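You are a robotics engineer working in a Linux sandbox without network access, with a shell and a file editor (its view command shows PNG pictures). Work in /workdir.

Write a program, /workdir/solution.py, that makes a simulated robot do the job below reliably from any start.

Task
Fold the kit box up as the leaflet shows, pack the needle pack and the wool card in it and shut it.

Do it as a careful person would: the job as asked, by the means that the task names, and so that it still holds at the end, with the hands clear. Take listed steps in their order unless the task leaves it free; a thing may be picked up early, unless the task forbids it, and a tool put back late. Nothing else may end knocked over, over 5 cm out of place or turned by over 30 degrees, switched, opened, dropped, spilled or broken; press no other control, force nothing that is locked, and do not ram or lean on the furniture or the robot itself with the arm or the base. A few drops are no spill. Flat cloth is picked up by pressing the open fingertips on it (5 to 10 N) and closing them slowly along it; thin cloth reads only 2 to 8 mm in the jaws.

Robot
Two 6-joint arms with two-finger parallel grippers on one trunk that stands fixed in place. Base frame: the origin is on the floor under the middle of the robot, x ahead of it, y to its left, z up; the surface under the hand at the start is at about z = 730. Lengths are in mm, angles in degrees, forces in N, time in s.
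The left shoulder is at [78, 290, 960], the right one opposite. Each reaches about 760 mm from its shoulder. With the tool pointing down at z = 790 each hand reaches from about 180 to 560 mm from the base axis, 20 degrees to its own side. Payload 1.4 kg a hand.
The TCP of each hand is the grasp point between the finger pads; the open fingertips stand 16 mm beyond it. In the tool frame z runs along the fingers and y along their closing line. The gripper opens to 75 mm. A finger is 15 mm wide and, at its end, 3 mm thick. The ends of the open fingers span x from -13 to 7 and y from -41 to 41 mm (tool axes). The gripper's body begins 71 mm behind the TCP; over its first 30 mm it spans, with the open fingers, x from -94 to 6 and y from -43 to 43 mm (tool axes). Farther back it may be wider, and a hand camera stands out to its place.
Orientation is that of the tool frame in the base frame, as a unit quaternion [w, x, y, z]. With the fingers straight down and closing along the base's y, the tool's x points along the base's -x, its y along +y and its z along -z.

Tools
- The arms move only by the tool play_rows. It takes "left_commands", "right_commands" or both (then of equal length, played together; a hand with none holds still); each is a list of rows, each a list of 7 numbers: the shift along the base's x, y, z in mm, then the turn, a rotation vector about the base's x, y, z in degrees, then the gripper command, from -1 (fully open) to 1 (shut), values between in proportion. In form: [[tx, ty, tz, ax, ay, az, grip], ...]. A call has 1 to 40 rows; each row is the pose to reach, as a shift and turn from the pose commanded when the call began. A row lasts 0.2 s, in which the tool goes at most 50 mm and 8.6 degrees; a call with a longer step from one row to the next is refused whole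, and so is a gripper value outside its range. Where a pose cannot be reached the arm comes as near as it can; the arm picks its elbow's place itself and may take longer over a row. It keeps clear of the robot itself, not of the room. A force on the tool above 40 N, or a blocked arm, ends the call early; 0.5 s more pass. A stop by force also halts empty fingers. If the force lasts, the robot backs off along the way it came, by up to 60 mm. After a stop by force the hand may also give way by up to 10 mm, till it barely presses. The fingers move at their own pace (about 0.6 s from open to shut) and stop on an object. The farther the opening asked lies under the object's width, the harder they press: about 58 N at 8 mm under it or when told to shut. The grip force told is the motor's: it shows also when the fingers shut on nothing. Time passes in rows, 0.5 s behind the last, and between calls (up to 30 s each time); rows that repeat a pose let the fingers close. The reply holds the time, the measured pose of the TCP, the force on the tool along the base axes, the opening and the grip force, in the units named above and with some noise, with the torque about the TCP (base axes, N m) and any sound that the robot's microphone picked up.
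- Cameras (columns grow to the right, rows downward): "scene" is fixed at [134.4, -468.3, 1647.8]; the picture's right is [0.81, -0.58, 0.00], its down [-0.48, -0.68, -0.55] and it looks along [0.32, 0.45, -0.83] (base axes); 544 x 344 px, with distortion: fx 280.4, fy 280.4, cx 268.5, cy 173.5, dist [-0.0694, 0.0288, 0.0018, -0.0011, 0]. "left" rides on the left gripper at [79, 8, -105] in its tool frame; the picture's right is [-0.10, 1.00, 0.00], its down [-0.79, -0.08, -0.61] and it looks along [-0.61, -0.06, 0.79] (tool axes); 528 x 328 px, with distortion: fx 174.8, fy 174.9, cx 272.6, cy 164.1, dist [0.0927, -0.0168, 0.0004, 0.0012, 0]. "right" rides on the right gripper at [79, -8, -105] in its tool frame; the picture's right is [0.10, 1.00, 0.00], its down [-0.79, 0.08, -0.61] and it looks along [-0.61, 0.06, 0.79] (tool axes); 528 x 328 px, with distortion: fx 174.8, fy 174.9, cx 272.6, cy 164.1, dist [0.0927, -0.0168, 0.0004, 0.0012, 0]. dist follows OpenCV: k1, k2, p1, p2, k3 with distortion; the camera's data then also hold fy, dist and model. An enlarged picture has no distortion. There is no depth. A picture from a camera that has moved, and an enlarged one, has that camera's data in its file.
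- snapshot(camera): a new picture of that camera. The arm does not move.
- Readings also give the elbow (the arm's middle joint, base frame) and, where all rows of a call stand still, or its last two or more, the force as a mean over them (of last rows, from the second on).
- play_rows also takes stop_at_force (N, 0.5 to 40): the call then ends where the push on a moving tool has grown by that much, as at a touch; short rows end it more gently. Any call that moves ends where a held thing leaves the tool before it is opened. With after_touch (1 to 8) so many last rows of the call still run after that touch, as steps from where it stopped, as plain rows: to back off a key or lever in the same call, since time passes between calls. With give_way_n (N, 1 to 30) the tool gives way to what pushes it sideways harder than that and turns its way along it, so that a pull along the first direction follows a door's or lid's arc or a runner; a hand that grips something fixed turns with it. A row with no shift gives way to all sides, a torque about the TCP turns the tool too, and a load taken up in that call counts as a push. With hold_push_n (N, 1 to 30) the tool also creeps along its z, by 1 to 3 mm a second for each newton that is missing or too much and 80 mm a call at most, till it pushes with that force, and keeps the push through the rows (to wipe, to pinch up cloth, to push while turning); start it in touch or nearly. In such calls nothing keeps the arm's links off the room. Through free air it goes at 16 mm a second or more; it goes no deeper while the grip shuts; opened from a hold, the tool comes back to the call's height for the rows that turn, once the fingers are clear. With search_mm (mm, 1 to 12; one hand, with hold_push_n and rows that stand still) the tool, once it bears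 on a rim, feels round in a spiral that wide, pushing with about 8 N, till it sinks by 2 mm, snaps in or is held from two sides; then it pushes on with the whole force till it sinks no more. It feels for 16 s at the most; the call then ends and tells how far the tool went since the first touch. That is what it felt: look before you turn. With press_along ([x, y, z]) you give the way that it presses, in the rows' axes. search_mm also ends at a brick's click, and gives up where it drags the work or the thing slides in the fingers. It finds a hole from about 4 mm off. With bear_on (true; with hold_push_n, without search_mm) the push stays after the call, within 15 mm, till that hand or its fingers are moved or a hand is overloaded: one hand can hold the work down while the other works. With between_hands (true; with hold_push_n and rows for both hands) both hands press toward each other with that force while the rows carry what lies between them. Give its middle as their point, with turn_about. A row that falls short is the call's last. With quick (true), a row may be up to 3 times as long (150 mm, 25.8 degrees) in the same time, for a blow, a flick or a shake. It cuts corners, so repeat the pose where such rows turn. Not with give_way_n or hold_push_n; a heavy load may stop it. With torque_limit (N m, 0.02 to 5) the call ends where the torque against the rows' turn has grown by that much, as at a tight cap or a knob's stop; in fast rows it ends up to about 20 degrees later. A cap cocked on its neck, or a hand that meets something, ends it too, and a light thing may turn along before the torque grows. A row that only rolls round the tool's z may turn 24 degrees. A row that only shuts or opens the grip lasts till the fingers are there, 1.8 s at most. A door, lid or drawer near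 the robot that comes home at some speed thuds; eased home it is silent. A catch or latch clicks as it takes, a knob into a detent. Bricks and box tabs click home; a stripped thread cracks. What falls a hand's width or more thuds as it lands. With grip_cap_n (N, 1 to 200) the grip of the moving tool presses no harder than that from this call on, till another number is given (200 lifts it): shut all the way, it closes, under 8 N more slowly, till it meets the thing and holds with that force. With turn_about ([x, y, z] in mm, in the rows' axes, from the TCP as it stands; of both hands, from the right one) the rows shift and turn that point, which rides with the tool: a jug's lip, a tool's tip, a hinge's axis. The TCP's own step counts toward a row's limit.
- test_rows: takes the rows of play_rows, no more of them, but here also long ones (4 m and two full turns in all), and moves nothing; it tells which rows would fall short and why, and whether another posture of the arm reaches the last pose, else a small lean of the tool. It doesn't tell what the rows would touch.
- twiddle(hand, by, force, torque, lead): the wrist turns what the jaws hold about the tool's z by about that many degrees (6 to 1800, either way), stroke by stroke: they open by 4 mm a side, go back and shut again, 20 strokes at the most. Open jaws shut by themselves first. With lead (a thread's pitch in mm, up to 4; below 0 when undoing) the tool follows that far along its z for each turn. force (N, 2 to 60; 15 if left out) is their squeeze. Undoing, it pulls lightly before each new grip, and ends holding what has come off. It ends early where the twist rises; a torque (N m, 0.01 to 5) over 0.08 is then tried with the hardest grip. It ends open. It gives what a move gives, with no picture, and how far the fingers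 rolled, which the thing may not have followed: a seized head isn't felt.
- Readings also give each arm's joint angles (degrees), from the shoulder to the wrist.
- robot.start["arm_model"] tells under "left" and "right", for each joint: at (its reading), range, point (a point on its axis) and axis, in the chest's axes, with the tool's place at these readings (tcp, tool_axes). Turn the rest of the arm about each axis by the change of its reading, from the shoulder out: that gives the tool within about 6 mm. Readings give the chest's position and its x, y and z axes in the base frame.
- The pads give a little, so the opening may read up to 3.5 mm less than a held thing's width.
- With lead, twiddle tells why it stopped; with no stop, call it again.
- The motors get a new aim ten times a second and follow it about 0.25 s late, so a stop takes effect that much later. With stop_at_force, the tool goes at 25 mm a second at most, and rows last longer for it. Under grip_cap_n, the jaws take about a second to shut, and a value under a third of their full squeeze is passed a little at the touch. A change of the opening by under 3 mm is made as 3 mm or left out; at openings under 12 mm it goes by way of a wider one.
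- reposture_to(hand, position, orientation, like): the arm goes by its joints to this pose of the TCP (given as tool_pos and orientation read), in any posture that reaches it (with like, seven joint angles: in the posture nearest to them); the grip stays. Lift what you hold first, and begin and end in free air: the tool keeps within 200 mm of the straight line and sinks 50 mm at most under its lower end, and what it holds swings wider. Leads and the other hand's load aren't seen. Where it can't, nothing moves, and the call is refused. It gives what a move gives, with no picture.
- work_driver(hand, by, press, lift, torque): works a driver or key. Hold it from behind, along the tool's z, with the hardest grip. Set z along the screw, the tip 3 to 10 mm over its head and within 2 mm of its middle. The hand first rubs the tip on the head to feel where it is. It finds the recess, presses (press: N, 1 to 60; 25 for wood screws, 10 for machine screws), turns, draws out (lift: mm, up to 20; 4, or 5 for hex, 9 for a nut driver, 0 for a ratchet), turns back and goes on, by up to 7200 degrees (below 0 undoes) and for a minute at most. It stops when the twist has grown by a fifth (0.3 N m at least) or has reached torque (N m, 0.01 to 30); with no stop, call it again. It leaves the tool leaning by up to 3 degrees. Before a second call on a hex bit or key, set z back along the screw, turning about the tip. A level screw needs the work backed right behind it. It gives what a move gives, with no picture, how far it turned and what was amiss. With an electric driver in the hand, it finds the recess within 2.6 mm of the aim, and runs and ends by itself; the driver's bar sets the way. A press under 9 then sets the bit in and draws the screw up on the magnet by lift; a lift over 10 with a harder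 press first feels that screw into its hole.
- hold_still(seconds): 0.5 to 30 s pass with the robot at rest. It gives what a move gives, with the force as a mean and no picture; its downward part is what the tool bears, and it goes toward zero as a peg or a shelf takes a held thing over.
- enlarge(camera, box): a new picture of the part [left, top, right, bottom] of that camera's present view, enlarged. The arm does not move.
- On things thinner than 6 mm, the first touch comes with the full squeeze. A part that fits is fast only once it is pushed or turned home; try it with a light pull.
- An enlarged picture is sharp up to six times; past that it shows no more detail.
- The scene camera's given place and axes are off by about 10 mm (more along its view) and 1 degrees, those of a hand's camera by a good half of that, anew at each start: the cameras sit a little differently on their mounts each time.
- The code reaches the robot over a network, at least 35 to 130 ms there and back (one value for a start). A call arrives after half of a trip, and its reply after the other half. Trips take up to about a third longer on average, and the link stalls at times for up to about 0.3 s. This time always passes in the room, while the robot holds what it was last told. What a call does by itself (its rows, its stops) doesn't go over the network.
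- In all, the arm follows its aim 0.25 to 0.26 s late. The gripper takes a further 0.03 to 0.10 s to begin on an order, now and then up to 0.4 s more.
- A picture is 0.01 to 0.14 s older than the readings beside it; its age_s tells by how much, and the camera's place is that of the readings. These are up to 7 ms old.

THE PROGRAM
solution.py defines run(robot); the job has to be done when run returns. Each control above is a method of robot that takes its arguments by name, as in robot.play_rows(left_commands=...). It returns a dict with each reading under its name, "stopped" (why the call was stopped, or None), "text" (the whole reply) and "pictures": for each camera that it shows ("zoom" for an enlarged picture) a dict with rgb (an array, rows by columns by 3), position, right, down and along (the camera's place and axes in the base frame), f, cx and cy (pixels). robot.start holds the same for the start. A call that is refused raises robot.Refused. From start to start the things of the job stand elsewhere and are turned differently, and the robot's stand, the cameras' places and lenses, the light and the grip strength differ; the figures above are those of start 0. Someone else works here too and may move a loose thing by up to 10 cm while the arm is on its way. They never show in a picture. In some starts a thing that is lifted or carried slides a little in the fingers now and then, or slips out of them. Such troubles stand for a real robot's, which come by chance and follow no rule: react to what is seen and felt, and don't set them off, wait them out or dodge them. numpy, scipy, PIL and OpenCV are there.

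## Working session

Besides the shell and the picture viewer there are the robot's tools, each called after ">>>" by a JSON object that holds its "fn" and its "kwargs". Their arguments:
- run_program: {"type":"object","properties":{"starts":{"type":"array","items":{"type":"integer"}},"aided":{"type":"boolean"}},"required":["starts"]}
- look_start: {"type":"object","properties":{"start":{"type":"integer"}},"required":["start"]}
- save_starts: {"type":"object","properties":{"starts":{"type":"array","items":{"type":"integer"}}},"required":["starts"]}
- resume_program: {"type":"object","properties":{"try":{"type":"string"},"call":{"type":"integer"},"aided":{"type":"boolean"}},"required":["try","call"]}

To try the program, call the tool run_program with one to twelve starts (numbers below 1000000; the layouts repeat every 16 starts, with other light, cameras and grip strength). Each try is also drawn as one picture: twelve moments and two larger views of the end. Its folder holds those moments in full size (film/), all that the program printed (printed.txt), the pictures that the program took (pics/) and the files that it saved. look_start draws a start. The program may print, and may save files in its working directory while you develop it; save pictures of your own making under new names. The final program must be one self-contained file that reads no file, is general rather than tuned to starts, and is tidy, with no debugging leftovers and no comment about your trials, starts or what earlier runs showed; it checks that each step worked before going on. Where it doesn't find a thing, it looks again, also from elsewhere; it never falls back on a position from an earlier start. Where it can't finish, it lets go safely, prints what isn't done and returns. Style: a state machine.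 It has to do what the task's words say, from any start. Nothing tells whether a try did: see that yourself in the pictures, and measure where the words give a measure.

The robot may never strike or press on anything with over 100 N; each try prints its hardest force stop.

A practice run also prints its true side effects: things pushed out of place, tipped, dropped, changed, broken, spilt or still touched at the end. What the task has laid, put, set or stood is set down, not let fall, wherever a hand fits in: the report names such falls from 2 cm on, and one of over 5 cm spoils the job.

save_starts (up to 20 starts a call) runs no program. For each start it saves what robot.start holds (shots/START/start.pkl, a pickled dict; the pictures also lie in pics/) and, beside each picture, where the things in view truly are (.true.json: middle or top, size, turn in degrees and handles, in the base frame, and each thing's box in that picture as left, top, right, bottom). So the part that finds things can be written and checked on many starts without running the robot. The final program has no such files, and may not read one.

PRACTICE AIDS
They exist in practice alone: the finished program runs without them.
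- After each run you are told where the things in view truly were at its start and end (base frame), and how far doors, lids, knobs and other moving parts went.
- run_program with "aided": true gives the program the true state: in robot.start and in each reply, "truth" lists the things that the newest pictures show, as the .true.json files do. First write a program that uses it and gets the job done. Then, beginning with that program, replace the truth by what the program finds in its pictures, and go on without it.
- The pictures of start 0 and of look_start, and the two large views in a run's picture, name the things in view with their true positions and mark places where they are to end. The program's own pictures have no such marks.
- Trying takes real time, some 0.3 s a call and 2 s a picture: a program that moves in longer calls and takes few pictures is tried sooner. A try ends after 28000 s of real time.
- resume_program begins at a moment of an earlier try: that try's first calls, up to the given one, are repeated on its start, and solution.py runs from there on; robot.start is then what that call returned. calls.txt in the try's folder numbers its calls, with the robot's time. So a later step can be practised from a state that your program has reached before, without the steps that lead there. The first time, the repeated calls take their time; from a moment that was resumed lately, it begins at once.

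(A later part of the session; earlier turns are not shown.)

```bash
cd /workdir && cat src/a_geom.py src/b_arm.py src/c_box.py
```

```text
"""Fold the kit box, pack the needle pack and the wool card in it, and shut it.

The hand cameras are first calibrated on the flat blank. From then on a hinged model of the box is laid into their
pictures after every fold, and a state machine picks the next step from the measured crease angles. The joints are
soft, so forces are exerted by commanding the arm beyond its aim by what the joints give.
"""
import copy
import re
from collections import Counter, namedtuple
from functools import cached_property
from itertools import product

import cv2
import numpy as np
from scipy.linalg import block_diag
from scipy.ndimage import map_coordinates
from scipy.optimize import least_squares
from scipy.spatial.distance import cdist
from scipy.spatial.transform import Rotation

X, Y, Z = np.eye(3)
TABLE = 730.0
HANDS = ("left", "right")


class Trouble(Exception):
    """A step cannot be done or has not worked."""


# ---------------------------------------------------------------- geometry

def vec(*values):
    return np.array(values, float)


def unit(v):
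    return np.asarray(v, float) / np.linalg.norm(v)


def turn(rotvec):
    """Rotation matrix of a rotation vector in degrees."""
    x, y, z = np.radians(rotvec)
    angle = np.sqrt(x * x + y * y + z * z)
    if angle < 1e-12:
        return np.eye(3)
    k = np.array([[0, -z, y], [z, 0, -x], [-y, x, 0]]) / angle
    return np.eye(3) + np.sin(angle) * k + (1 - np.cos(angle)) * k @ k


def rotvec(R):
    return np.degrees(Rotation.from_matrix(R).as_rotvec())


def tool_axes(along, camera_side):
    """Tool orientation with the fingers along one direction and the camera's side toward another."""
    z = unit(along)
    x = unit(camera_side - z * (camera_side @ z))
    return np.column_stack([x, np.cross(z, x), z])


def cosd(angle):
    return np.cos(np.radians(angle))


def sind(angle):
    return np.sin(np.radians(angle))


def asind(value):
    return np.degrees(np.arcsin(np.clip(value, -1, 1)))


def heading(angle):
    return vec(np.cos(np.radians(angle)), np.sin(np.radians(angle)), 0)


def bearing(v):
    return np.degrees(np.arctan2(v[1], v[0]))


def wrapped(angle):
    return (angle + 180) % 360 - 180


# ---------------------------------------------------------------- arm kinematics

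JOINT_RANGE = vec([-148, 173], [-88, 118], [2, 175], [-88, 88], [2, 178], [-118, 118])
UPPER_ARM, FOREARM, FOREARM_BEND, WRIST_LINK = 264.0, 252.24, 13.76, 73.5
WRIST_IN_TOOL = vec(-44, 0, -166.5)
STIFFNESS = vec(70, 68, 68, 9.6, 9.6, 9.6)          # N m per radian
FRICTION_LAG = vec(0.15, 0.65, 0.55, 0.4, 0.38, 0.35)  # degrees
BASE_PLAY = 0.13                                   # degrees, in the first joint


def other(hand):
    return HANDS[1 - HANDS.index(hand)]


def arm_foot(hand):
    return vec(60, 300 if hand == "left" else -300, 960)


def joint_room(q):
    return min(np.min(q - JOINT_RANGE[:, 0]), np.min(JOINT_RANGE[:, 1] - q))


def forward(hand, q):
    """Tool pose and the points shoulder, elbow, first and second wrist joint."""
    sign = -1 if hand == "left" else 1
    out = heading(sign * q[0])

    def link(angle):
        return out * np.sin(np.radians(angle)) + Z * np.cos(np.radians(angle))

    pitch = q[1] + q[2] + q[3]
    shoulder = arm_foot(hand) + 20 * out
    elbow = shoulder + UPPER_ARM * link(q[1])
    wrist = elbow + FOREARM * link(q[1] + q[2] - FOREARM_BEND)
    centre = wrist + WRIST_LINK * link(pitch)
    axis = link(pitch - 90)
    R = np.column_stack([-axis, vec(-out[1], out[0], 0), link(pitch)])
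    R = turn(axis * sign * (90 - q[4])) @ R @ turn(Z * sign * q[5])
    return centre - R @ WRIST_IN_TOOL, R, (shoulder, elbow, wrist, centre)


def inverse(hand, p, R):
    """Joint angles for a tool pose, and the room left to the nearest limit (degrees or mm)."""
    sign = -1 if hand == "left" else 1
    centre = p + R @ WRIST_IN_TOOL - arm_foot(hand)
    swing = bearing(centre)
    out = heading(swing)

    def link(angle):
        return out * np.sin(np.radians(angle)) + Z * np.cos(np.radians(angle))

    z = R[:, 2]
    pitch = np.degrees(np.arctan2(z @ out, z[2])) % 360
    wrist = centre - WRIST_LINK * link(pitch) - 20 * out
    reach = np.linalg.norm(wrist)
    bend = np.arccos(np.clip((reach ** 2 - UPPER_ARM ** 2 - FOREARM ** 2) / (2 * UPPER_ARM * FOREARM), -1, 1))
    q2 = np.degrees(np.arctan2(wrist @ out, wrist[2])
                    - np.arctan2(FOREARM * np.sin(bend), UPPER_ARM + FOREARM * np.cos(bend)))
    q3 = np.degrees(bend) + FOREARM_BEND
    axis = link(pitch - 90)
    side = np.degrees(np.arctan2(np.cross(link(pitch), z) @ axis, link(pitch) @ z))
    roll = (turn(axis * side) @ np.column_stack([-axis, vec(-out[1], out[0], 0), link(pitch)])).T @ R
    q = vec(sign * swing, q2, q3, pitch - q2 - q3, 90 - sign * side,
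            sign * np.degrees(np.arctan2(roll[1, 0], roll[0, 0])))
    return q, min(joint_room(q), UPPER_ARM + FOREARM - reach)


def give(hand, q, point, force):
    """How far the joints give (degrees) when a point of the tool exerts a force."""
    sign = -1 if hand == "left" else 1
    p, R, (shoulder, elbow, wrist, centre) = forward(hand, q)
    level = heading(sign * q[0] + 90)
    axes = vec(sign * Z, level, level, level, sign * np.cross(level, unit(centre - wrist)), sign * R[:, 2])
    levers = p + R @ point - vec(arm_foot(hand), shoulder, elbow, wrist, centre, centre)
    return np.degrees((axes * np.cross(levers, force)).sum(1) / 1000 / STIFFNESS)


HAND_CAMERA = vec(79, 0, -105)
FINGER_BALLS = vec((0, 2, 10, 7), (-10, 4, -12, 16), (-14, 10, -48, 22), (-50, 10, -48, 22), (-72, 3, -60, 24))
PALM_BALLS = vec((-18, 25, -86, 30), (-18, -25, -86, 30), (-70, 25, -86, 32), (-70, -25, -86, 32),
                 (-44, 0, -125, 38), (*HAND_CAMERA, 25), (40, 0, -100, 12))


def cover(p, R, points, width):
    """Balls (x, y, z, radius) that cover a hand and, with the last five, its wrist and forearm."""
    finger = FINGER_BALLS + (0, width / 2, 0, 0)
    balls = np.vstack([finger, finger * (1, -1, 1, 1), PALM_BALLS])
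    balls[:, :3] = p + balls[:, :3] @ R.T
    _, elbow, wrist, centre = points
    return np.vstack([balls, (*centre, 70), (*wrist, 68), *[(*(wrist + (elbow - wrist) * t), 50) for t in (0.3, 0.6, 1)]])


def bulk(hand, aim):
    return cover(aim.tcp, aim.R, forward(hand, inverse(hand, aim.tcp, aim.R)[0])[2], aim.width)


def gap(one, two):
    return np.min(cdist(one[:, :3], two[:, :3]) - one[:, 3:] - two[:, 3])


def trunk_gap(hand, balls):
    """How far an arm keeps from the trunk's beam and from its own shoulder."""
    beam = np.hypot(np.maximum(balls[:, 0] - 165, 0), np.maximum(abs(balls[:, 2] - 815) - 27, 0))
    return min(np.min(beam - np.minimum(balls[:, 3], 48)), gap(balls[:-5], vec((*(arm_foot(hand) - 15 * Z), 68))))


def read_pose(reply, hand):
    w, x, y, z = reply[hand + "_orientation"]
    return vec(*reply[hand + "_tool_pos"]), Rotation.from_quat([x, y, z, w]).as_matrix()


# ---------------------------------------------------------------- motion

TIP = vec(0, 0, 16)
OPEN = 75.0
LAG_ALLOWED, LAG_PER_NEWTON = 47.0, 4.0


class Aim:
    """A true pose for one point of the tool, an opening, and a force to exert with that point."""

    def __init__(self, place, R, width=None, point=TIP, force=(0, 0, 0)):
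        self.place, self.R, self.width = np.asarray(place, float), R, width
        self.point, self.force = np.asarray(point, float), np.asarray(force, float)

    @property
    def tcp(self):
        return self.place - self.R @ self.point

    def but(self, shift=(0, 0, 0), **changes):
        new = Aim(**{**vars(self), **changes})
        new.place = new.place + shift
        return new

    def about(self, point):
        return self.but(place=self.tcp + self.R @ point, point=point)

    def steps_to(self, goal, stride, swing):
        start = self.about(goal.point)
        rotation = rotvec(goal.R @ start.R.T)
        count = int(np.ceil(max(np.linalg.norm(goal.place - start.place) / stride, np.linalg.norm(rotation) / swing,
                                np.linalg.norm(goal.force - start.force) / 5, 1e-6)))
        width = start.width if goal.width is None else goal.width
        return [Aim(start.place + (goal.place - start.place) * t, turn(rotation * t) @ start.R, width, goal.point,
                    start.force + (goal.force - start.force) * t) for t in np.arange(1, count + 1) / count]


class Arm:
    """One arm: how its readings relate to the truth, and what it was last told."""

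    def __init__(self, hand, reply):
        self.hand = hand
        self.errors = np.zeros(18)   # joint zeros, the foot's shift and turn, the camera's shift and turn
        self.command = read_pose(reply, hand)
        self.q = inverse(hand, *self.command)[0]
        self.play = 0.0
        self.drift = np.zeros(6)
        self.trim = np.zeros(6)
        self.unsure = False          # after a stop, the commanded pose is known only roughly
        self.read(reply)
        self.aim = Aim(*self.pose(), self.width, np.zeros(3))

    def read(self, reply):
        self.reading = read_pose(reply, self.hand)
        q = inverse(self.hand, *self.reading)[0]
        self.play = np.clip(self.play + (q[0] - self.q[0]) / BASE_PLAY, -1, 1)
        self.q, self.width = q, float(reply[self.hand + "_width"])

    def true_pose(self, q, play, errors):
        p, R, _ = forward(self.hand, q + errors[:6] - BASE_PLAY * play * np.eye(6)[0])
        foot, tilt = arm_foot(self.hand), turn(errors[9:12])
        return foot + errors[6:9] + tilt @ (p - foot), tilt @ R

    def pose(self):
        return self.true_pose(self.q, self.play, self.errors)

    def place(self, point=TIP):
        p, R = self.pose()
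        return p + R @ point

    def joints(self, aim):
        foot, tilt = arm_foot(self.hand), turn(self.errors[9:12])
        q, room = inverse(self.hand, foot + tilt.T @ (aim.tcp - foot - self.errors[6:9]), tilt.T @ aim.R)
        q = q - self.errors[:6]
        return q, min(room, joint_room(q))

    def room(self, aims):
        """How far these aims are from the limits of the joints and from the trunk, also as commanded."""
        least = np.inf
        for aim in aims:
            q, room = self.joints(aim)
            if room < 0:
                return room
            q = q + give(self.hand, q, aim.point, aim.force)
            least = min(least, room, joint_room(q), trunk_gap(self.hand, cover(*forward(self.hand, q), aim.width)))
        return least

    def aim_at(self, q, width):
        return Aim(*self.true_pose(q, 0, self.errors), width, np.zeros(3)).about(TIP)

    def reachable(self, aim):
        """The aim, or one near it that is within the limits of the joints and off the trunk."""
        for _ in range(12):
            q, room = self.joints(aim)
            if room < 3:
                q[2] = max(q[2], FOREARM_BEND + 14)
                q = np.clip(q, JOINT_RANGE[:, 0] + 3, JOINT_RANGE[:, 1] - 3)
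                aim = self.aim_at(q, aim.width)
            if trunk_gap(self.hand, cover(*forward(self.hand, q), aim.width)) > 8:
                break
            aim = aim.but(8 * X + 5 * Z)
        return aim

    def bearable(self, aim):
        """The aim with no more force than the arm exerts before its lag makes it count as blocked."""
        q = self.joints(aim)[0]
        beyond = forward(self.hand, q + give(self.hand, q, aim.point, aim.force))[0] - forward(self.hand, q)[0]
        excess = np.linalg.norm(beyond) - LAG_PER_NEWTON * np.linalg.norm(aim.force)
        return aim.but(force=aim.force * LAG_ALLOWED / max(LAG_ALLOWED, excess))

    def rest(self):
        """Take the measured pose as the aim."""
        self.aim = Aim(*self.pose(), self.aim.width, np.zeros(3))
        self.trim[:] = 0

    def regain(self):
        """In free air, tell the commanded pose from the reading."""
        self.command, self.unsure = forward(self.hand, self.q + FRICTION_LAG * self.drift)[:2], False

    def path(self, aims, stride=30, swing=6):
        steps = [self.aim]
        for aim in aims:
            steps += steps[-1].steps_to(aim, stride, swing)
        return steps[1:]

    def order(self, aim):
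        """The pose to command so that friction and the soft joints leave the tool at the aim."""
        q = self.joints(aim)[0]
        self.drift = np.clip(self.drift + (q - self.joints(self.aim)[0]) / 0.15, -1, 1)
        self.aim = aim
        lead = FRICTION_LAG * self.drift + self.trim
        lead[0] += BASE_PLAY * self.drift[0]
        if aim.force.any():
            lead += give(self.hand, q, aim.point, aim.force)
        return forward(self.hand, q + lead)[:2]

    def miss(self):
        p, R = self.pose()
        return self.aim.place - p - R @ self.aim.point, rotvec(self.aim.R @ R.T)

    def correct(self):
        lag = self.joints(self.aim)[0] - self.q
        lag[0] += BASE_PLAY * self.play
        off = abs(lag) > vec(0.07, 0.08, 0.1, 0.2, 0.2, 0.3)
        self.drift[off] = np.sign(lag[off])
        self.trim[off] = np.clip(self.trim + lag, -2.5, 2.5)[off]


class Body:
    """Both arms, moved along true poses."""

    def __init__(self, robot):
        self.robot = robot
        self.arms = {hand: Arm(hand, robot.start) for hand in HANDS}
        self.carrying = []   # tool points that cover what a hand carries
        self.clicks = 0

    def take(self, reply):
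        self.clicks += sum(line.count("click") for line in reply["text"].splitlines() if line.startswith("heard"))
        for arm in self.arms.values():
            arm.read(reply)
        return reply

    def move(self, hand, *aims, **options):
        return self.move_both({hand: aims}, **options)

    def move_both(self, aims, stride=30, swing=6, **options):
        """Play the ways; False if the robot stopped on them."""
        paths = {hand: self.arms[hand].path(way, stride, swing) for hand, way in aims.items()}
        for hand, path in paths.items():
            if min(self.arms[hand].joints(aim)[1] for aim in path) < -2:
                raise Trouble(f"the {hand} hand cannot reach a pose that it needs")
        count = max(map(len, paths.values()))
        for first in range(0, count, 20):
            if not self.play({hand: [path[min(i, len(path) - 1)] for i in range(first, min(first + 20, count))]
                              for hand, path in paths.items()}, options):
                return False
        return True

    def play(self, paths, options):
        arms = [self.arms[hand] for hand in paths]
        poses, steps_done = [[arm.command for arm in arms]], []
        rows = {arm.hand + "_commands": [] for arm in arms}
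        for index, aims in enumerate(zip(*paths.values())):
            goals = [arm.order(aim) for arm, aim in zip(arms, aims)]
            steps = [(p - p0, rotvec(R @ R0.T)) for (p0, R0), (p, R) in zip(poses[-1], goals)]
            parts = 1 + int(max(max(np.linalg.norm(d) / 48, np.linalg.norm(r) / 8.4) for d, r in steps))
            for t in np.arange(1, parts + 1) / parts:
                steps_done.append(index)
                for arm, (p0, R0), (d, r) in zip(arms, poses[-1], steps):
                    row = [*(p0 + d * t - arm.command[0]), *rotvec(turn(r * t) @ R0 @ arm.command[1].T),
                           np.clip(1 - 2 * arm.aim.width / OPEN, -1, 1)]
                    rows[arm.hand + "_commands"].append([float(v) for v in row])
            poses.append(goals)
        reply = self.take(self.robot.play_rows(**rows, **options))
        stopped = reply["stopped"] or ""
        short = "approached as far as" in reply["text"]
        for arm, goal in zip(arms, poses[-1]):
            arm.command = arm.reading if stopped or short else goal
            arm.unsure |= bool(stopped or short)
        if "left the tool" in stopped and not self.carrying:
            row = re.search(r"row (\d+)", stopped)
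            first = steps_done[min(int(row.group(1)), len(steps_done)) - 1] if row else -1
            return self.play({hand: path[first:] for hand, path in paths.items()}, options)
        if stopped or short:
            for arm in arms:
                arm.rest()
                arm.drift[:] = 0
        return not (stopped or short)

    def settle(self, *hands, within=1.0):
        """Work off what the tool trails its aim by, in free air."""
        for _ in range(4):
            late = [self.arms[hand] for hand in hands
                    if any(np.linalg.norm(m) > within * k for m, k in zip(self.arms[hand].miss(), (1, 0.8)))]
            if not late:
                return
            for arm in late:
                arm.correct()
            self.play({arm.hand: [arm.aim] for arm in late}, {})

    def grip(self, hand, width, cap=None):
        options = {} if cap is None else {"grip_cap_n": cap}
        self.move(hand, self.arms[hand].aim.but(width=width), **options)
        return self.arms[hand].width

    def wait(self, seconds):
        self.take(self.robot.hold_still(seconds=seconds))


# ---------------------------------------------------------------- the box

CARD = 3.0


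def mirrored(outline):
    return [(-u, v) for u, v in outline[::-1]]


_SIDE = [(86.5, -73.4), (137.5, -73.4), (137.5, 73.4), (86.5, 73.4)]
_FRONT_EAR = [(89.8, -132.3), (126, -132.3), (135.7, -113), (135.7, -73.4), (89.8, -73.4)]
_BACK_EAR = [(90, 73.4), (136, 73.4), (136, 111.3), (125.7, 131), (90, 131)]
_WING = [(82, 133.5), (83.3, 133.5), (91.3, 135.4), (99.5, 141), (107.6, 150.4), (116.6, 163.8), (125.3, 180.3),
         (125.6, 246.6), (82, 263.4)]
_INNER = [(30, -182), (32, -184.9), (63.5, -184.9), (65, -182), (80.5, -182), (83.8, -134.5)]

# name: parent, a point on the crease, the way out from the crease, outline; all on the flat blank,
# with u across it and v toward the lid
PANELS = {
    "floor": (None, (0, 0), (0, 1), [(-86.5, -76.5), (86.5, -76.5), (86.5, 76.5), (-86.5, 76.5)]),
    "left side": ("floor", (-86.5, 0), (-1, 0), mirrored(_SIDE)),
    "right side": ("floor", (86.5, 0), (1, 0), _SIDE),
    "left front ear": ("left side", (-113, -73.4), (0, -1), mirrored(_FRONT_EAR)),
    "right front ear": ("right side", (113, -73.4), (0, -1), _FRONT_EAR),
    "left back ear": ("left side", (-113, 73.4), (0, 1), mirrored(_BACK_EAR)),
    "right back ear": ("right side", (113, 73.4), (0, 1), _BACK_EAR),
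    "front wall": ("floor", (0, -76.5), (0, -1), [(-88.2, -127.5), (88.2, -127.5), (88.2, -76.5), (-88.2, -76.5)]),
    "wall top": ("front wall", (0, -127.5), (0, -1),
                 [(-84.2, -134.5), (84.2, -134.5), (84.2, -127.5), (-84.2, -127.5)]),
    "inner wall": ("wall top", (0, -134.5), (0, -1), _INNER + mirrored(_INNER)),
    "back wall": ("floor", (0, 76.5), (0, 1), [(-86.5, 76.5), (86.5, 76.5), (86.5, 127.5), (-86.5, 127.5)]),
    "lid": ("back wall", (0, 127.5), (0, 1), [(-83.3, 127.5), (83.3, 127.5), (83.3, 270.5), (-83.3, 270.5)]),
    "left lid wing": ("lid", (-82, 213), (-1, 0), mirrored(_WING)),
    "right lid wing": ("lid", (82, 213), (1, 0), _WING),
    "lid flap": ("lid", (0, 270.5), (0, 1), [(-77.4, 270.5), (77.4, 270.5), (66, 312.5), (-66, 312.5)]),
}
CREASES = list(PANELS)[1:]
FRONT = ["front wall", "wall top", "inner wall"]
LOCKED = dict(zip(FRONT, (90, 85, 95)))


def _rim():
    """Points round every panel: panel number, place, and the outward normal, on the flat blank."""
    rows = []
    for index, (_, _, _, outline) in enumerate(PANELS.values()):
        corners = vec(*outline)
        sense = np.sign(cv2.contourArea(corners.astype("f4"), True))
        for a, b in zip(corners, np.roll(corners, -1, 0)):
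            count, (du, dv) = int(np.linalg.norm(b - a) / 5) + 1, unit(b - a) * sense
            rows += [(index, *(a + (b - a) * i / count), 0, dv * (i > 0), -du * (i > 0), 0) for i in range(count)]
    rows = vec(*rows)
    return rows[:, 0].astype(int), rows[:, 1:4], rows[:, 4:]


def _faces():
    """Points across every panel: panel number and place on the flat blank."""
    rows = vec(*[(index, u, v, 0) for index, (_, _, _, outline) in enumerate(PANELS.values())
                 for u in range(-132, 133, 12) for v in range(-180, 313, 12)
                 if cv2.pointPolygonTest(np.float32(outline), (u, v), False) > 0])
    return rows[:, 0].astype(int), rows[:, 1:]


RIM_PANEL, RIM, RIM_NORMAL = _rim()
FACE_PANEL, FACE = _faces()


def springback(peak):
    """The angle at which a crease comes to rest after it was bent to a peak."""
    return max(0.0, 0.62 * (peak - 12))


class Crease:
    """A crease in space: a point on it, the way its flap would lie unfolded, and its parent's inner normal."""

    def __init__(self, point, out, up, length, angle):
        self.point, self.out, self.up, self.length, self.angle = point, out, up, length, angle

    def radial(self, angle):
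        return self.out * cosd(angle) + self.up * sind(angle)

    def normal(self, angle):
        return self.up * cosd(angle) - self.out * sind(angle)

    def at(self, angle, radius):
        return self.point + radius * self.radial(angle)

    def face(self, angle, radius):
        """A point on the outer face of the flap."""
        return self.at(angle, radius) - CARD / 2 * self.normal(angle)


class Box:
    """Where the blank lies and how far each crease is folded."""

    def __init__(self, x, y, yaw, angles=None):
        self.x, self.y, self.yaw = x, y, yaw
        self.angles = dict(angles or {name: 0.0 for name in CREASES})

    def but(self, angles):
        return Box(self.x, self.y, self.yaw, {**self.angles, **angles})

    @property
    def back(self):
        return heading(self.yaw + 90)

    @property
    def away(self):
        return heading(self.yaw) * np.sign(cosd(self.yaw))

    def pair(self, part):
        """The names of the two panels of a kind, the one farther from the robot first."""
        return [f"{side} {part}" for side in (("right", "left") if cosd(self.yaw) > 0 else ("left", "right"))]

    def toward(self, goal, share):
        return Box(self.x + (goal.x - self.x) * share, self.y + (goal.y - self.y) * share,
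                   self.yaw + wrapped(goal.yaw - self.yaw) * share, self.angles)

    def place(self, away, back, up=0.0):
        """A point counted from the floor's middle: away from the robot, toward the lid, and up from the table."""
        return vec(self.x, self.y, TABLE + up) + away * self.away + back * self.back

    @cached_property
    def frames(self):
        """For each panel the turn and shift that take flat blank points (u, v, 0) into the base frame."""
        frames = {}
        for name, (parent, point, (du, dv), _) in PANELS.items():
            if parent is None:
                frames[name] = turn(Z * self.yaw), vec(self.x, self.y, TABLE + CARD / 2)
                continue
            R, t = frames[parent]
            fold, pivot = turn(vec(dv, -du, 0) * self.angles[name]), vec(*point, 0)
            frames[name] = R @ fold, t + R @ (pivot - fold @ pivot)
        return frames

    def placed(self, panels, points):
        R, t = (np.array(part)[panels] for part in zip(*self.frames.values()))
        return np.einsum("nij,nj->ni", R, points) + t

    @cached_property
    def rim(self):
        """The rim points in space, their outward normals, and the normals of their panels."""
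        points = self.placed(RIM_PANEL, RIM)
        return points, self.placed(RIM_PANEL, RIM + RIM_NORMAL) - points, self.placed(RIM_PANEL, RIM + Z) - points

    @cached_property
    def cloud(self):
        """Points all over the card."""
        return np.vstack([self.rim[0], self.placed(FACE_PANEL, FACE)])

    @cached_property
    def standing(self):
        """The points of the card that stand above the table."""
        return self.cloud[self.cloud[:, 2] > TABLE + 12]

    def middle(self, name):
        return self.rim[0][RIM_PANEL == list(PANELS).index(name)].mean(0)

    def crease(self, name, shift=(0, 0, 0)):
        parent, point, out, outline = PANELS[name]
        R, t = self.frames[parent]
        length = 47.5 if name == "inner wall" else max((vec(*corner) - point) @ out for corner in outline)
        return Crease(t + R @ vec(*point, 0) + shift, R @ vec(*out, 0), R[:, 2], length, self.angles[name])

    def flap(self, name, shift=(0, 0, 0)):
        """A level crease, with its flap's angle counted from the table."""
        crease, out = self.crease(name, shift), turn(Z * self.yaw) @ vec(*PANELS[name][2], 0)
        radial = crease.radial(crease.angle)
        slope = (np.degrees(np.arctan2(radial[2], radial @ out)) + 30) % 360 - 30
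        return Crease(crease.point, out, Z, crease.length, slope)
```

```bash
cd /workdir && cat src/d_see.py src/e_move.py
```

```text
# ---------------------------------------------------------------- seeing

FINGER = vec((7, 0, 17), (-7, 0, 17), (7, 4, 17), (-7, 4, 17), (-58, 0, -28), (-58, 14, -28), (7, 28, -48),
             (-62, 28, -48), (7, 0, -72), (-95, 0, -72), (-95, 30, -72), (7, 30, -72))
PALM = vec(*product((7, -95), (60, -60), (-66, -100)))
APEXES = vec((5.5, -39.6, 15.5), (5.5, 39.6, 15.5))
CAMERA_DOUBT = (1.0, 0.25)   # mm and degrees, once the arms are calibrated
EDGE_NOISE = 3.0             # variance of an edge point, in pixels squared

# length, width and height of each thing, and the length of its coloured part
THINGS = {"wool card": (110, 51, 18, 86), "needle pack": (135, 36, 20, 135)}
Patch = namedtuple("Patch", "place heading area cut whole")


def behind(balls, origin, rays):
    """Which rays from a point meet one of these balls."""
    centres = balls[:, :3] - origin
    along = np.maximum(rays / np.linalg.norm(rays, axis=-1, keepdims=True) @ centres.T, 0)
    return ((centres ** 2).sum(1) - along ** 2 < balls[:, 3] ** 2).any(-1)


class View:
    """A picture of a hand camera, freed of distortion, with the arm's reading at that moment."""

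    def __init__(self, arm, picture, other_arm):
        self.arm, self.q, self.play = arm, arm.q, arm.play
        p, R = arm.reading
        self.mount = (R.T @ (picture["position"] - p),
                      R.T @ np.column_stack([picture[axis] for axis in ("right", "down", "along")]))
        self.f, self.centre = picture["f"], vec(picture["cx"], picture["cy"])
        given, plain = (vec((self.f, 0, self.centre[0]), (0, fy, self.centre[1]), (0, 0, 1))
                        for fy in (picture.get("fy", self.f), self.f))
        source = cv2.GaussianBlur(picture["rgb"].astype("f4"), (0, 0), 0.6)
        maps = cv2.initUndistortRectifyMap(given, vec(*picture.get("dist", np.zeros(5))), None, plain,
                                           source.shape[1::-1], cv2.CV_32FC1)
        rgb = cv2.remap(source, *maps, cv2.INTER_LINEAR, borderValue=(np.nan,) * 3)
        hidden = np.isnan(rgb[..., 0]).astype("u1")
        finger = FINGER + (0, arm.width / 2, 0)
        for part in (finger, finger * (1, -1, 1), PALM):
            cv2.fillConvexPoly(hidden, cv2.convexHull(self.pixels(part, self.mounted(arm.errors)).astype("i4")), 1)
        self.free = cv2.dilate(hidden, np.ones((7, 7)), borderValue=1) == 0
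        camera = self.camera()
        rays = self.rays(np.dstack(np.indices(hidden.shape)[::-1]), camera)
        self.open = self.free & ~behind(other_arm, camera[0], rays)
        self.rgb = np.nan_to_num(rgb) + 3
        self.sort_colours()

    def sort_colours(self):
        """Balance the colours on the white table, and mark what is table, card, wool and needle pack."""
        light = self.rgb.mean(2)
        grey = self.open & (np.ptp(self.rgb, axis=2) < 0.3 * light) & (light > 0.5 * np.percentile(light, 95))
        white = np.full(3, 200.0)
        if grey.sum() > 500:
            warmth = (self.rgb[..., 0] - self.rgb[..., 2]) / (3 * light)
            white = np.median(self.rgb[grey & (warmth < np.percentile(warmth[grey], 12) + 0.04)], axis=0)
        red, green, blue = np.moveaxis(self.rgb / white, 2, 0)
        self.light = (red + green + blue) / 3
        self.tint = (red - blue) / (3 * self.light)
        self.table = self.open & (self.light > 0.45) & (abs(self.tint) < 0.055)
        self.card = self.open & (self.light > 0.2) & (self.tint > 0.08) & (1 - blue / green > 0.8 * (1 - green / red))
        self.things = {"wool card": self.open & (red > 0.2) & (green < 0.42 * red) & (blue > green),
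                       "needle pack": self.open & (green > 0.2) & (self.tint < -0.06) & (green > 1.14 * red)}

    def imagined(self, aim):
        """This view as it would be framed from another pose."""
        view = copy.copy(self)
        view.q, view.play = self.arm.joints(aim)[0], 0
        return view

    def mounted(self, errors):
        return self.mount[0] + errors[12:15], turn(errors[15:]) @ self.mount[1]

    def camera(self, errors=None):
        """The camera's place and axes in the base frame."""
        errors = self.arm.errors if errors is None else errors
        (p, R), (place, axes) = self.arm.true_pose(self.q, self.play, errors), self.mounted(errors)
        return p + R @ place, R @ axes

    def pixels(self, points, camera):
        local = (points - camera[0]) @ camera[1]
        return local[..., :2] / np.maximum(local[..., 2:], 3) * self.f + self.centre

    def rays(self, pixels, camera):
        return (pixels - self.centre) / self.f @ camera[1][:, :2].T + camera[1][:, 2]

    def on_plane(self, pixels, height, camera):
        rays = self.rays(pixels, camera)
        return camera[0] + rays * (height - camera[0][2]) / np.minimum(rays[..., 2:], -0.05)

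    @staticmethod
    def sample(image, pixels, order=0):
        return map_coordinates(image, [pixels[..., 1], pixels[..., 0]], order=order)

    def drawn(self, box, camera, scale=1):
        """Where the box would show in this picture."""
        points, _, normals = box.rim
        image = np.zeros([scale * n for n in self.open.shape], "u1")
        for face in (-CARD / 2, CARD / 2):
            corners = (((self.pixels(points + face * normals, camera) + 0.5) * scale - 0.5) * 8).astype("i4")
            for outline in np.split(corners, np.flatnonzero(np.diff(RIM_PANEL)) + 1):
                cv2.fillPoly(image, [outline], 1, shift=3)
        return image.view(bool)

    def mismatch(self, box, camera):
        drawn = self.drawn(box, camera)
        return np.count_nonzero(drawn & self.table) - np.count_nonzero(drawn & self.card)

    def outline(self, box, camera):
        """The rim points that would show against the table: their numbers, places, pixels and normals."""
        points, outward, normals = box.rim
        along = np.cross(normals, outward)
        across = np.cross(along, points - camera[0])
        across *= np.sign((across * outward).sum(1))[:, None]
        points = points + CARD / 2 * np.sign((across * normals).sum(1))[:, None] * normals
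        at = self.pixels(points, camera)
        normal = (self.pixels(points + along, camera) - at)[:, ::-1] * (1, -1)
        normal *= np.sign((normal * (self.pixels(points + 1e-2 * across, camera) - at)).sum(1))[:, None]
        normal /= np.linalg.norm(normal, axis=1)[:, None] + 1e-9
        drawn, seen = self.drawn(box, camera, 3), outward.any(1) & ((points - camera[0]) @ camera[1][:, 2] > 20)
        for step in (1, 2.5, 4):
            seen &= ~self.sample(drawn, (at + step * normal + 0.5) * 3 - 0.5)
        for step in (-3, 3):
            seen &= self.sample(self.free, at + step * normal)
        return np.flatnonzero(seen), points[seen], at[seen], normal[seen]

    def edges(self, at, normal, reach):
        """How far along its normal the card's edge lies from each pixel (nan if none), and which can be judged."""
        steps = np.arange(-reach - 1.5, reach + 1.6, 0.5)
        line = at[:, None] + steps[:, None] * normal[:, None]
        tint, light = self.sample(self.tint, line, 1), self.sample(self.light * self.open, line, 1)
        drop = (tint[:, :-4] - tint[:, 4:]) * (light[:, 4:] > 0.33) * (light[:, :-4] > 0.12)
        best = drop[:, 1:-1].argmax(1) + 1
        before, peak, after = (drop[np.arange(len(best)), best + i] for i in (-1, 0, 1))
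        offset = steps[best + 2] + 0.25 * (before - after) / np.minimum(before - 2 * peak + after, -1e-6)
        offset[(peak < 0.025) | (abs(offset) > reach + 0.5)] = np.nan
        return offset, self.sample(self.table | self.card, at + 3.5 * normal) & self.sample(self.open, at - 3 * normal)

    def slopes(self, points, at, normal, camera, rates):
        """How outline pixels move along their normals with the box's unknowns, and with the camera's pose."""
        rays = points - camera[0]
        gradient = np.column_stack([self.f * normal, ((self.centre - at) * normal).sum(1)]) @ camera[1].T
        gradient /= (rays @ camera[1][:, 2])[:, None]
        return np.einsum("knj,nj->nk", rates, gradient), -np.hstack([gradient, np.radians(np.cross(rays, gradient))])

    def find(self, name, level=TABLE):
        """The patches of a thing's colour that lie on the table or on the card."""
        _, width, height, length = THINGS[name]
        camera, patches = self.camera(), []
        mask = cv2.morphologyEx(self.things[name].astype("u1"), cv2.MORPH_CLOSE, np.ones((5, 5)))
        for contour in cv2.findContours(mask, cv2.RETR_EXTERNAL, cv2.CHAIN_APPROX_SIMPLE)[0]:
            hull = cv2.convexHull(contour)
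            if cv2.contourArea(hull) < 40:
                continue
            blob = cv2.fillConvexPoly(np.zeros_like(mask), hull, 1)
            ring = cv2.dilate(blob, np.ones((9, 9))) > blob
            foot, top = (cv2.convexHull(self.on_plane(hull[:, 0], z, camera)[:, :2].astype("f4"))
                         for z in (level, level + height))
            area, shape = cv2.intersectConvexConvex(foot, top)
            if 300 < area < 1.6 * length * width and np.mean((self.table | self.card)[ring]) > 0.3:
                middle, size, angle = cv2.minAreaRect(shape)
                cut = self.open[ring].mean() < 0.97
                whole = not cut and abs(max(size) - length) < 16 and height - 6 < min(size) < width + 12
                patches.append(Patch(vec(*middle, level), angle + 90 * (size[1] > size[0]), area, cut, whole))
        return [patch for patch in patches if patch.place[0] < 800 and abs(patch.place[1]) < 750]


class Fit:
    """The box laid into views. Unknowns: the box's place, crease angles, and a shift and turn of each camera."""

    def __init__(self, views, box, creases=(), place=(10, 10, 4), camera=CAMERA_DOUBT):
        self.views, self.prior, self.names = views, box, list(creases)
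        self.cameras = [view.camera() for view in views]
        self.size = 3 + len(self.names)
        self.spread = vec(*place, *[creases[name] for name in self.names], *np.repeat(camera * len(views), 3))
        self.values = np.zeros(len(self.spread))
        self.covariance = np.diag(self.spread[:self.size] ** 2)
        self.share, self.count = 0.0, 0

    def model(self, values):
        old = self.prior
        angles = {name: old.angles[name] + value for name, value in zip(self.names, values[3:])}
        return (Box(*(vec(old.x, old.y, old.yaw) + values[:3]), {**old.angles, **angles}),
                [(place + change[:3], turn(change[3:]) @ axes)
                 for (place, axes), change in zip(self.cameras, values[self.size:].reshape(-1, 6))])

    @property
    def box(self):
        return self.model(self.values)[0]

    def rates(self):
        """How the rim points move with each unknown of the box."""
        steps = 0.01 * np.eye(len(self.values))[:self.size]
        return (vec(*[self.model(self.values + step)[0].rim[0] for step in steps]) - self.box.rim[0]) / 0.01

    def cost(self, values):
        box, cameras = self.model(values)
        return (sum(view.mismatch(box, camera) for view, camera in zip(self.views, cameras))
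                + 8 * np.sum((values / self.spread) ** 2))

    def search(self, steps=(1, 0.5, 0.25)):
        """Match areas: scan each doubtful crease, then creep downhill in steps that are shares of each spread."""
        axes, best = np.diag(self.spread), self.cost(self.values)
        for share in steps:
            for sweep in range(12):
                start = best
                for i in np.flatnonzero(self.spread >= 3):
                    scan = 3 <= i < self.size and self.spread[i] > 10 and share == 1 and sweep < 2
                    trials = [self.values + move * axes[i]
                              for move in (np.linspace(-2.5, 2.5, 21) if scan else (-share, share))]
                    costs = [self.cost(trial) for trial in trials]
                    if min(costs) < best:
                        best, self.values = min(costs), trials[np.argmin(costs)]
                if best > start - 3:
                    break
        return self

    def refine(self, reaches=(8, 5, 3, 2, 2)):
        """Match edges. Notes the share of the outline that was found, and the doubt that is left."""
        stiffness = np.diag(EDGE_NOISE / self.spread ** 2)
        for reach in reaches:
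            (box, cameras), rates, parts = self.model(self.values), self.rates(), []
            for view, camera in zip(self.views, cameras):
                index, points, at, normal = view.outline(box, camera)
                offset, clear = view.edges(at, normal, reach)
                parts.append([part[clear]
                              for part in (-offset, *view.slopes(points, at, normal, camera, rates[:, index]))])
            misses, by_box, by_camera = zip(*parts)
            miss, slopes = np.concatenate(misses), np.hstack([np.vstack(by_box), block_diag(*by_camera)])
            for _ in range(4):
                weight = np.nan_to_num(1 / (1 + (miss / max(0.6, reach / 4)) ** 2))
                normal = slopes.T @ (slopes * weight[:, None]) + stiffness
                step = -np.linalg.solve(normal, slopes.T @ np.nan_to_num(weight * miss) + stiffness @ self.values)
                self.values += step
                miss = miss + slopes @ step
        self.count = np.count_nonzero(abs(miss) < 1.2)
        self.share = self.count / max(len(miss), 1)
        self.covariance = EDGE_NOISE * np.linalg.inv(normal)[:self.size, :self.size]
        return self

    def foresee(self, views, other_arm, table_edge):
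        """For each imagined view: the doubt that it would leave, and how much of the outline it would show."""
        box, rates, results = self.box, self.rates(), []
        known = block_diag(np.linalg.inv(self.covariance), np.diag(np.repeat(CAMERA_DOUBT, 3) ** -2))
        for view in views:
            camera = view.camera()
            index, points, at, normal = view.outline(box, camera)
            clear = view.on_plane(at + 4 * normal, TABLE, camera)[:, 0] > table_edge
            clear &= ~behind(other_arm, camera[0], points - camera[0])
            slopes = np.hstack(view.slopes(points, at, normal, camera, rates[:, index]))[clear]
            variances = np.diag(np.linalg.inv(known + slopes.T @ slopes / EDGE_NOISE))
            results.append((np.sqrt(variances[:self.size]), clear.sum()))
        return results


CELL = 5.0
GRID = np.dstack([*np.meshgrid(np.arange(100, 900, CELL), np.arange(-700, 700, CELL), indexing="ij"),
                  np.full((160, 280), TABLE)])


def from_above(views, kind):
    """In how many views each cell of the table's plane shows as table, as card, or at all (open)."""
    return sum(view.sample(getattr(view, kind), view.pixels(GRID, view.camera())).astype("f4") for view in views)


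def find_blank(views):
    """The place and turn at which the flat blank best covers the card that is seen."""
    evidence, finds = from_above(views, "card") - from_above(views, "table"), []
    for yaw in range(-180, 180, 6):
        shape = np.zeros((151, 151), "u1")
        for *_, outline in PANELS.values():
            corners = vec(*outline) @ turn(Z * yaw)[:2, :2].T / CELL + 75
            cv2.fillPoly(shape, [corners[:, ::-1].round().astype("i4")], 1)
        weights = 1.6 * shape - 0.6 * cv2.dilate(shape, np.ones((15, 15)))
        score = cv2.filter2D(evidence, -1, weights.astype("f4"), borderType=cv2.BORDER_CONSTANT)
        finds.append((score.max(), *GRID.reshape(-1, 3)[score.argmax(), :2], yaw))
    return Box(*max(finds)[1:])


def find_table_edge(views, box):
    """The x at which the white table begins. Where that does not show, as far as the flat blank reaches."""
    blank = cv2.convexHull(((box.cloud[:, 1::-1] - GRID[0, 0, 1::-1]) / CELL).astype("i4"))
    bare = (abs(GRID[..., 1]) < 320) & (cv2.fillConvexPoly(np.zeros(GRID.shape[:2], "u1"), blank, 1) == 0)
    white, seen = (np.convolve((from_above(views, kind) * bare).sum(1), np.ones(5), "valid")
                   for kind in ("table", "open"))
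    xs = GRID[5:-4, 0, 0]
    step = (white[5:] / (seen[5:] + 50) - (white[:-5] + 50) / (seen[:-5] + 50)) * (xs < box.x - 80)
    return xs[step.argmax()] if step.max() > 0.25 else box.cloud[:, 0].min()


def find_apexes(views):
    """The pixels of the two dark fingertips, which alone stay put in all views of one camera."""
    still, finds, zoom = np.median([view.rgb.max(2) for view in views], axis=0), [], 8
    for u, v in views[0].pixels(APEXES, views[0].mount).astype(int) - 25:
        window = still[v:v + 55, u:u + 51]
        level = 0.45 * np.percentile(window, 5) + 0.55 * np.median(window[:12])
        dark = cv2.resize(window, None, fx=zoom, fy=zoom, interpolation=cv2.INTER_CUBIC) < level
        _, labels, stats, _ = cv2.connectedComponentsWithStats(dark.astype("u1"))
        rows, columns = np.nonzero(labels == 1 + np.argmax(stats[1:, cv2.CC_STAT_AREA]))
        finds.append((u + (columns[rows < rows.min() + 1.5 * zoom].mean() + 0.5) / zoom - 0.5,
                      v + rows.min() / zoom - 0.5))
    return vec(*finds)


class Calibration:
    """Both arms' errors and the blank's place, from the camera poses that pictures of the flat blank tell."""

    SPREAD = np.tile(np.repeat((2, 2, 8, 1, 6, 0.7), 3), 2)

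    def __init__(self, arms, box):
        self.arms, self.box, self.sightings, self.apexes = arms, box, [], {}

    def add(self, view):
        """Note where the camera is on the blank. False if the blank does not show well."""
        fit = Fit([view], self.box, place=(0.01,) * 3, camera=(10, 3)).search().refine()
        if fit.share < 0.85 or fit.count < 110:
            return False
        (place, axes), (R, t) = fit.model(fit.values)[1][0], self.box.frames["floor"]
        self.sightings.append((view, R.T @ (place - t), R.T @ axes))
        return True

    def misses(self, values):
        errors, (R, t) = dict(zip(HANDS, values[3:].reshape(2, 18))), Box(*values[:3]).frames["floor"]
        parts = []
        for view, on_blank, turned in self.sightings:
            place, axes = view.camera(errors[view.arm.hand])
            parts += [place + 250 * axes[:, 2] - t - R @ (on_blank + 250 * turned[:, 2]),
                      4 * rotvec(axes @ (R @ turned).T)]
        for hand, (view, found) in self.apexes.items():
            parts.append(5 * (view.pixels(APEXES, view.mounted(errors[hand])) - found).ravel())
        return np.concatenate([*parts, values[3:] / self.SPREAD])

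    def solve(self):
        """Update the arms and the blank. Gives the miss of each sighting, in mm."""
        start = np.concatenate([(self.box.x, self.box.y, self.box.yaw), *[self.arms[hand].errors for hand in HANDS]])
        result = least_squares(self.misses, start, loss="soft_l1", f_scale=2, x_scale="jac", max_nfev=15)
        self.box = Box(*result.x[:3])
        for hand, errors in zip(HANDS, result.x[3:].reshape(2, 18)):
            self.arms[hand].errors = errors
            self.arms[hand].rest()
        return np.linalg.norm(result.fun[:6 * len(self.sightings)].reshape(-1, 6), axis=1)


# ---------------------------------------------------------------- getting about and looking

GAZE = vec(-sind(18), 0, cosd(18))   # the middle of what the fingers leave free of the picture


def fingertip(R, toward, width, tilt=0):
    """The tool point at the end of the pad of the finger that lies toward a direction; if tilted, its low corner."""
    return vec(6 * np.sign(tilt), np.sign(R[:, 1] @ toward) * width / 2, 16)


def leaning(camera_side, lean, toward=None):
    """The tool pointing down, with its wrist leant toward a direction (by default the camera's side)."""
    toward = camera_side if toward is None else toward
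    return turn(np.cross(Z, toward) * lean) @ tool_axes(-Z, camera_side)


def clearance(hand, aim, points):
    balls = bulk(hand, aim)[:-5]
    return np.min(cdist(balls[:, :3], points) - balls[:, 3:], initial=100)


def best(options, what):
    """The choice with the highest score among (score, choice) pairs."""
    if not options:
        raise Trouble(f"no way was found to {what}")
    return max(options, key=lambda option: option[0])[1]


class Mover(Body):
    """Free moves round the box, and pictures that keep its model true."""

    def __init__(self, robot):
        super().__init__(robot)
        self.box = None
        self.table_edge, self.far_limit = 0.0, np.inf
        self.framing = {}

    def balls(self, hand):
        return bulk(hand, self.arms[hand].aim)

    def holding(self, hand):
        return self.arms[hand].aim.force.any()

    def above(self, hand, aim, margin=20):
        """The aim, lifted till the hand and its load pass over the box and over low things."""
        balls = bulk(hand, aim)[:-5]
        if self.carrying:
            balls = np.vstack([balls, [(*(aim.tcp + aim.R @ point), 18) for point in self.carrying]])
        lift = np.max(TABLE + (5 if self.carrying else 45) + balls[:, 3] - balls[:, 2])
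        if self.box:
            cloud = self.box.cloud
            reach = (balls[:, 3:] + margin) ** 2 - cdist(balls[:, :2], cloud[:, :2], "sqeuclidean")
            lift = max(lift, np.max(np.where(reach > 0, cloud[:, 2] + np.sqrt(abs(reach)) - balls[:, 2:3], 0)))
        return aim.but(max(lift, 0) * Z)

    def route(self, hand, aim):
        """Up, across by the joints, and down to an aim."""
        arm = self.arms[hand]
        start, end = (arm.reachable(self.above(hand, a.about(TIP).but(force=(0, 0, 0))))
                      for a in (arm.aim.but(width=max(arm.aim.width, aim.width)), aim))
        q0, q1 = arm.joints(start)[0], arm.joints(end)[0]
        count = int(max(abs(q1 - q0).max() / 7, np.linalg.norm(end.place - start.place) / 30)) + 2
        across = [arm.aim_at(q, start.width) for q in np.linspace(q0, q1, count)]
        heights = np.maximum([self.above(hand, a).place[2] for a in across], min(start.place[2], end.place[2]))
        heights = np.minimum(np.maximum.accumulate(heights), np.maximum.accumulate(heights[::-1])[::-1])
        heights = [heights[max(i - 1, 0):i + 2].max() for i in range(count)]
        way = [a.but((height - a.place[2]) * Z, width=aim.width) for a, height in zip(across, heights)]
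        return [start.but(width=arm.aim.width), *map(arm.reachable, way), end, aim]

    def travel(self, hand, aim, yielding=False):
        """Go to an aim through free air. The other hand makes way first, unless it holds the box."""
        arm = self.arms[hand]
        if arm.unsure:
            self.lift(hand, 30)
            arm.regain()
        way = self.route(hand, aim)
        if not yielding and not self.holding(other(hand)):
            if min(gap(bulk(hand, step), self.balls(other(hand))) for step in way) < 25:
                self.park(other(hand))
        arm.trim[:] = 0
        if not self.move(hand, *way, aim, stride=40, swing=7.5):
            raise Trouble(f"the {hand} hand was stopped on its way")

    def park(self, hand):
        place = arm_foot(hand) * (1, 1.6, 1) + 190 * X
        aim = Aim(place - 15 * Z, leaning(unit(arm_foot(hand) - place), 0), OPEN)
        if np.linalg.norm(self.arms[hand].place() - aim.place) > 30:
            self.travel(hand, aim, yielding=True)

    def approach(self, hand, aim, within=2.0):
        self.travel(hand, aim)
        self.settle(hand, within=within)

    def lift(self, hand, by=40):
        arm = self.arms[hand]
        eased = arm.aim.but(force=(0, 0, 0))
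        self.move(hand, eased, arm.reachable(eased.but(by * Z)))

    def let_go(self, hand, width=30, by=45):
        """Open the jaws and draw them back along the fingers."""
        arm = self.arms[hand]
        self.move(hand, arm.aim.but(force=(0, 0, 0), width=width))
        self.move(hand, arm.reachable(arm.aim.but(-by * arm.aim.R[:, 2])))

    def picture(self, hand):
        view = View(self.arms[hand], self.robot.snapshot(camera=hand)["pictures"][hand], self.balls(other(hand)))
        if self.arms[hand].width > OPEN - 3:
            self.framing[hand] = view
        return view

    def viewpoints(self, hand, target, distance):
        """The free poses from which a hand's camera faces a target."""
        arm, home, aims = self.arms[hand], bearing(arm_foot(hand) - target), []
        holder = self.balls(other(hand)) if self.holding(other(hand)) else None
        for side, lean, roll in product(range(-105, 106, 35), (-15, 5, 25, 42), (-28, 0, 28)):
            R = turn(heading(home + side) * roll) @ leaning(heading(home + side), lean)
            aim = Aim(target, R, OPEN, HAND_CAMERA + distance * GAZE).about(TIP)
            if arm.room([aim]) > 4:
                aim = self.above(hand, aim, 30)
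                balls = bulk(hand, aim)
                if (arm.room([aim]) > 4 and np.max(balls[:-5, 0] + balls[:-5, 3]) < self.far_limit
                        and (holder is None or gap(balls, holder) > 35)):
                    aims.append(aim)
        return aims

    def foresee(self, hand, fit, aims):
        return fit.foresee([self.framing[hand].imagined(aim) for aim in aims], self.balls(other(hand)), self.table_edge)

    def look(self, hand, folded=(), touched=()):
        """Measure where the box lies, the creases that were just folded, and those that may have shifted a little.

        A crease that shows poorly keeps its expected angle, unless the pictures speak against it.
        """
        arm, views, tried = self.arms[hand], [], []
        creases = {**dict.fromkeys(touched, 6.0), **dict.fromkeys(folded, 25.0)}
        wanted = vec(1, 1, 0.4, *[1.2 if name in folded else 4 for name in creases])
        fit = Fit(views, self.box, creases)
        if not self.holding(other(hand)):
            self.park(other(hand))
        for _ in range(5):
            box = fit.box
            target = 0.3 * box.place(0, 0) + 0.7 * np.mean([box.middle(name) for name in folded or ["floor"]], axis=0)
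            aims = self.viewpoints(hand, target, 240) or self.viewpoints(hand, target, 360)
            aims = [aim for aim in aims if all(abs(arm.joints(aim)[0] - q).max() > 12 for q in tried)] or aims
            options = [(-np.sum((doubt / wanted) ** 2) - 0.004 * abs(arm.joints(aim)[0] - arm.q).max(), aim)
                       for aim, (doubt, _) in zip(aims, self.foresee(hand, fit, aims))]
            self.travel(hand, best(options, "look at the box"))
            views.append(self.picture(hand))
            tried.append(arm.q)
            fit = Fit(views, self.box, creases).search().refine()
            if fit.share < 0.7:
                views = views[-1:]
                moved = Fit(views, self.box, place=(40, 40, 16)).search((1, 0.5, 0.25, 0.12)).box
                fit = Fit(views, moved, creases).search().refine()
            if fit.share >= 0.7 and fit.count > 40:
                doubts = np.sqrt(np.diag(fit.covariance))
                self.box = fit.box.but({name: self.box.angles[name] for name in creases})
                if len(views) > 2 or len(views) > bool(folded) and np.all(doubts < 2 * wanted):
                    self.box = fit.box.but({name: self.box.angles[name] for name, change, doubt
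                                            in zip(creases, fit.values[3:], doubts[3:]) if abs(change) < 2 * doubt > 6})
                    return
        raise Trouble("the box does not show as it should")
```

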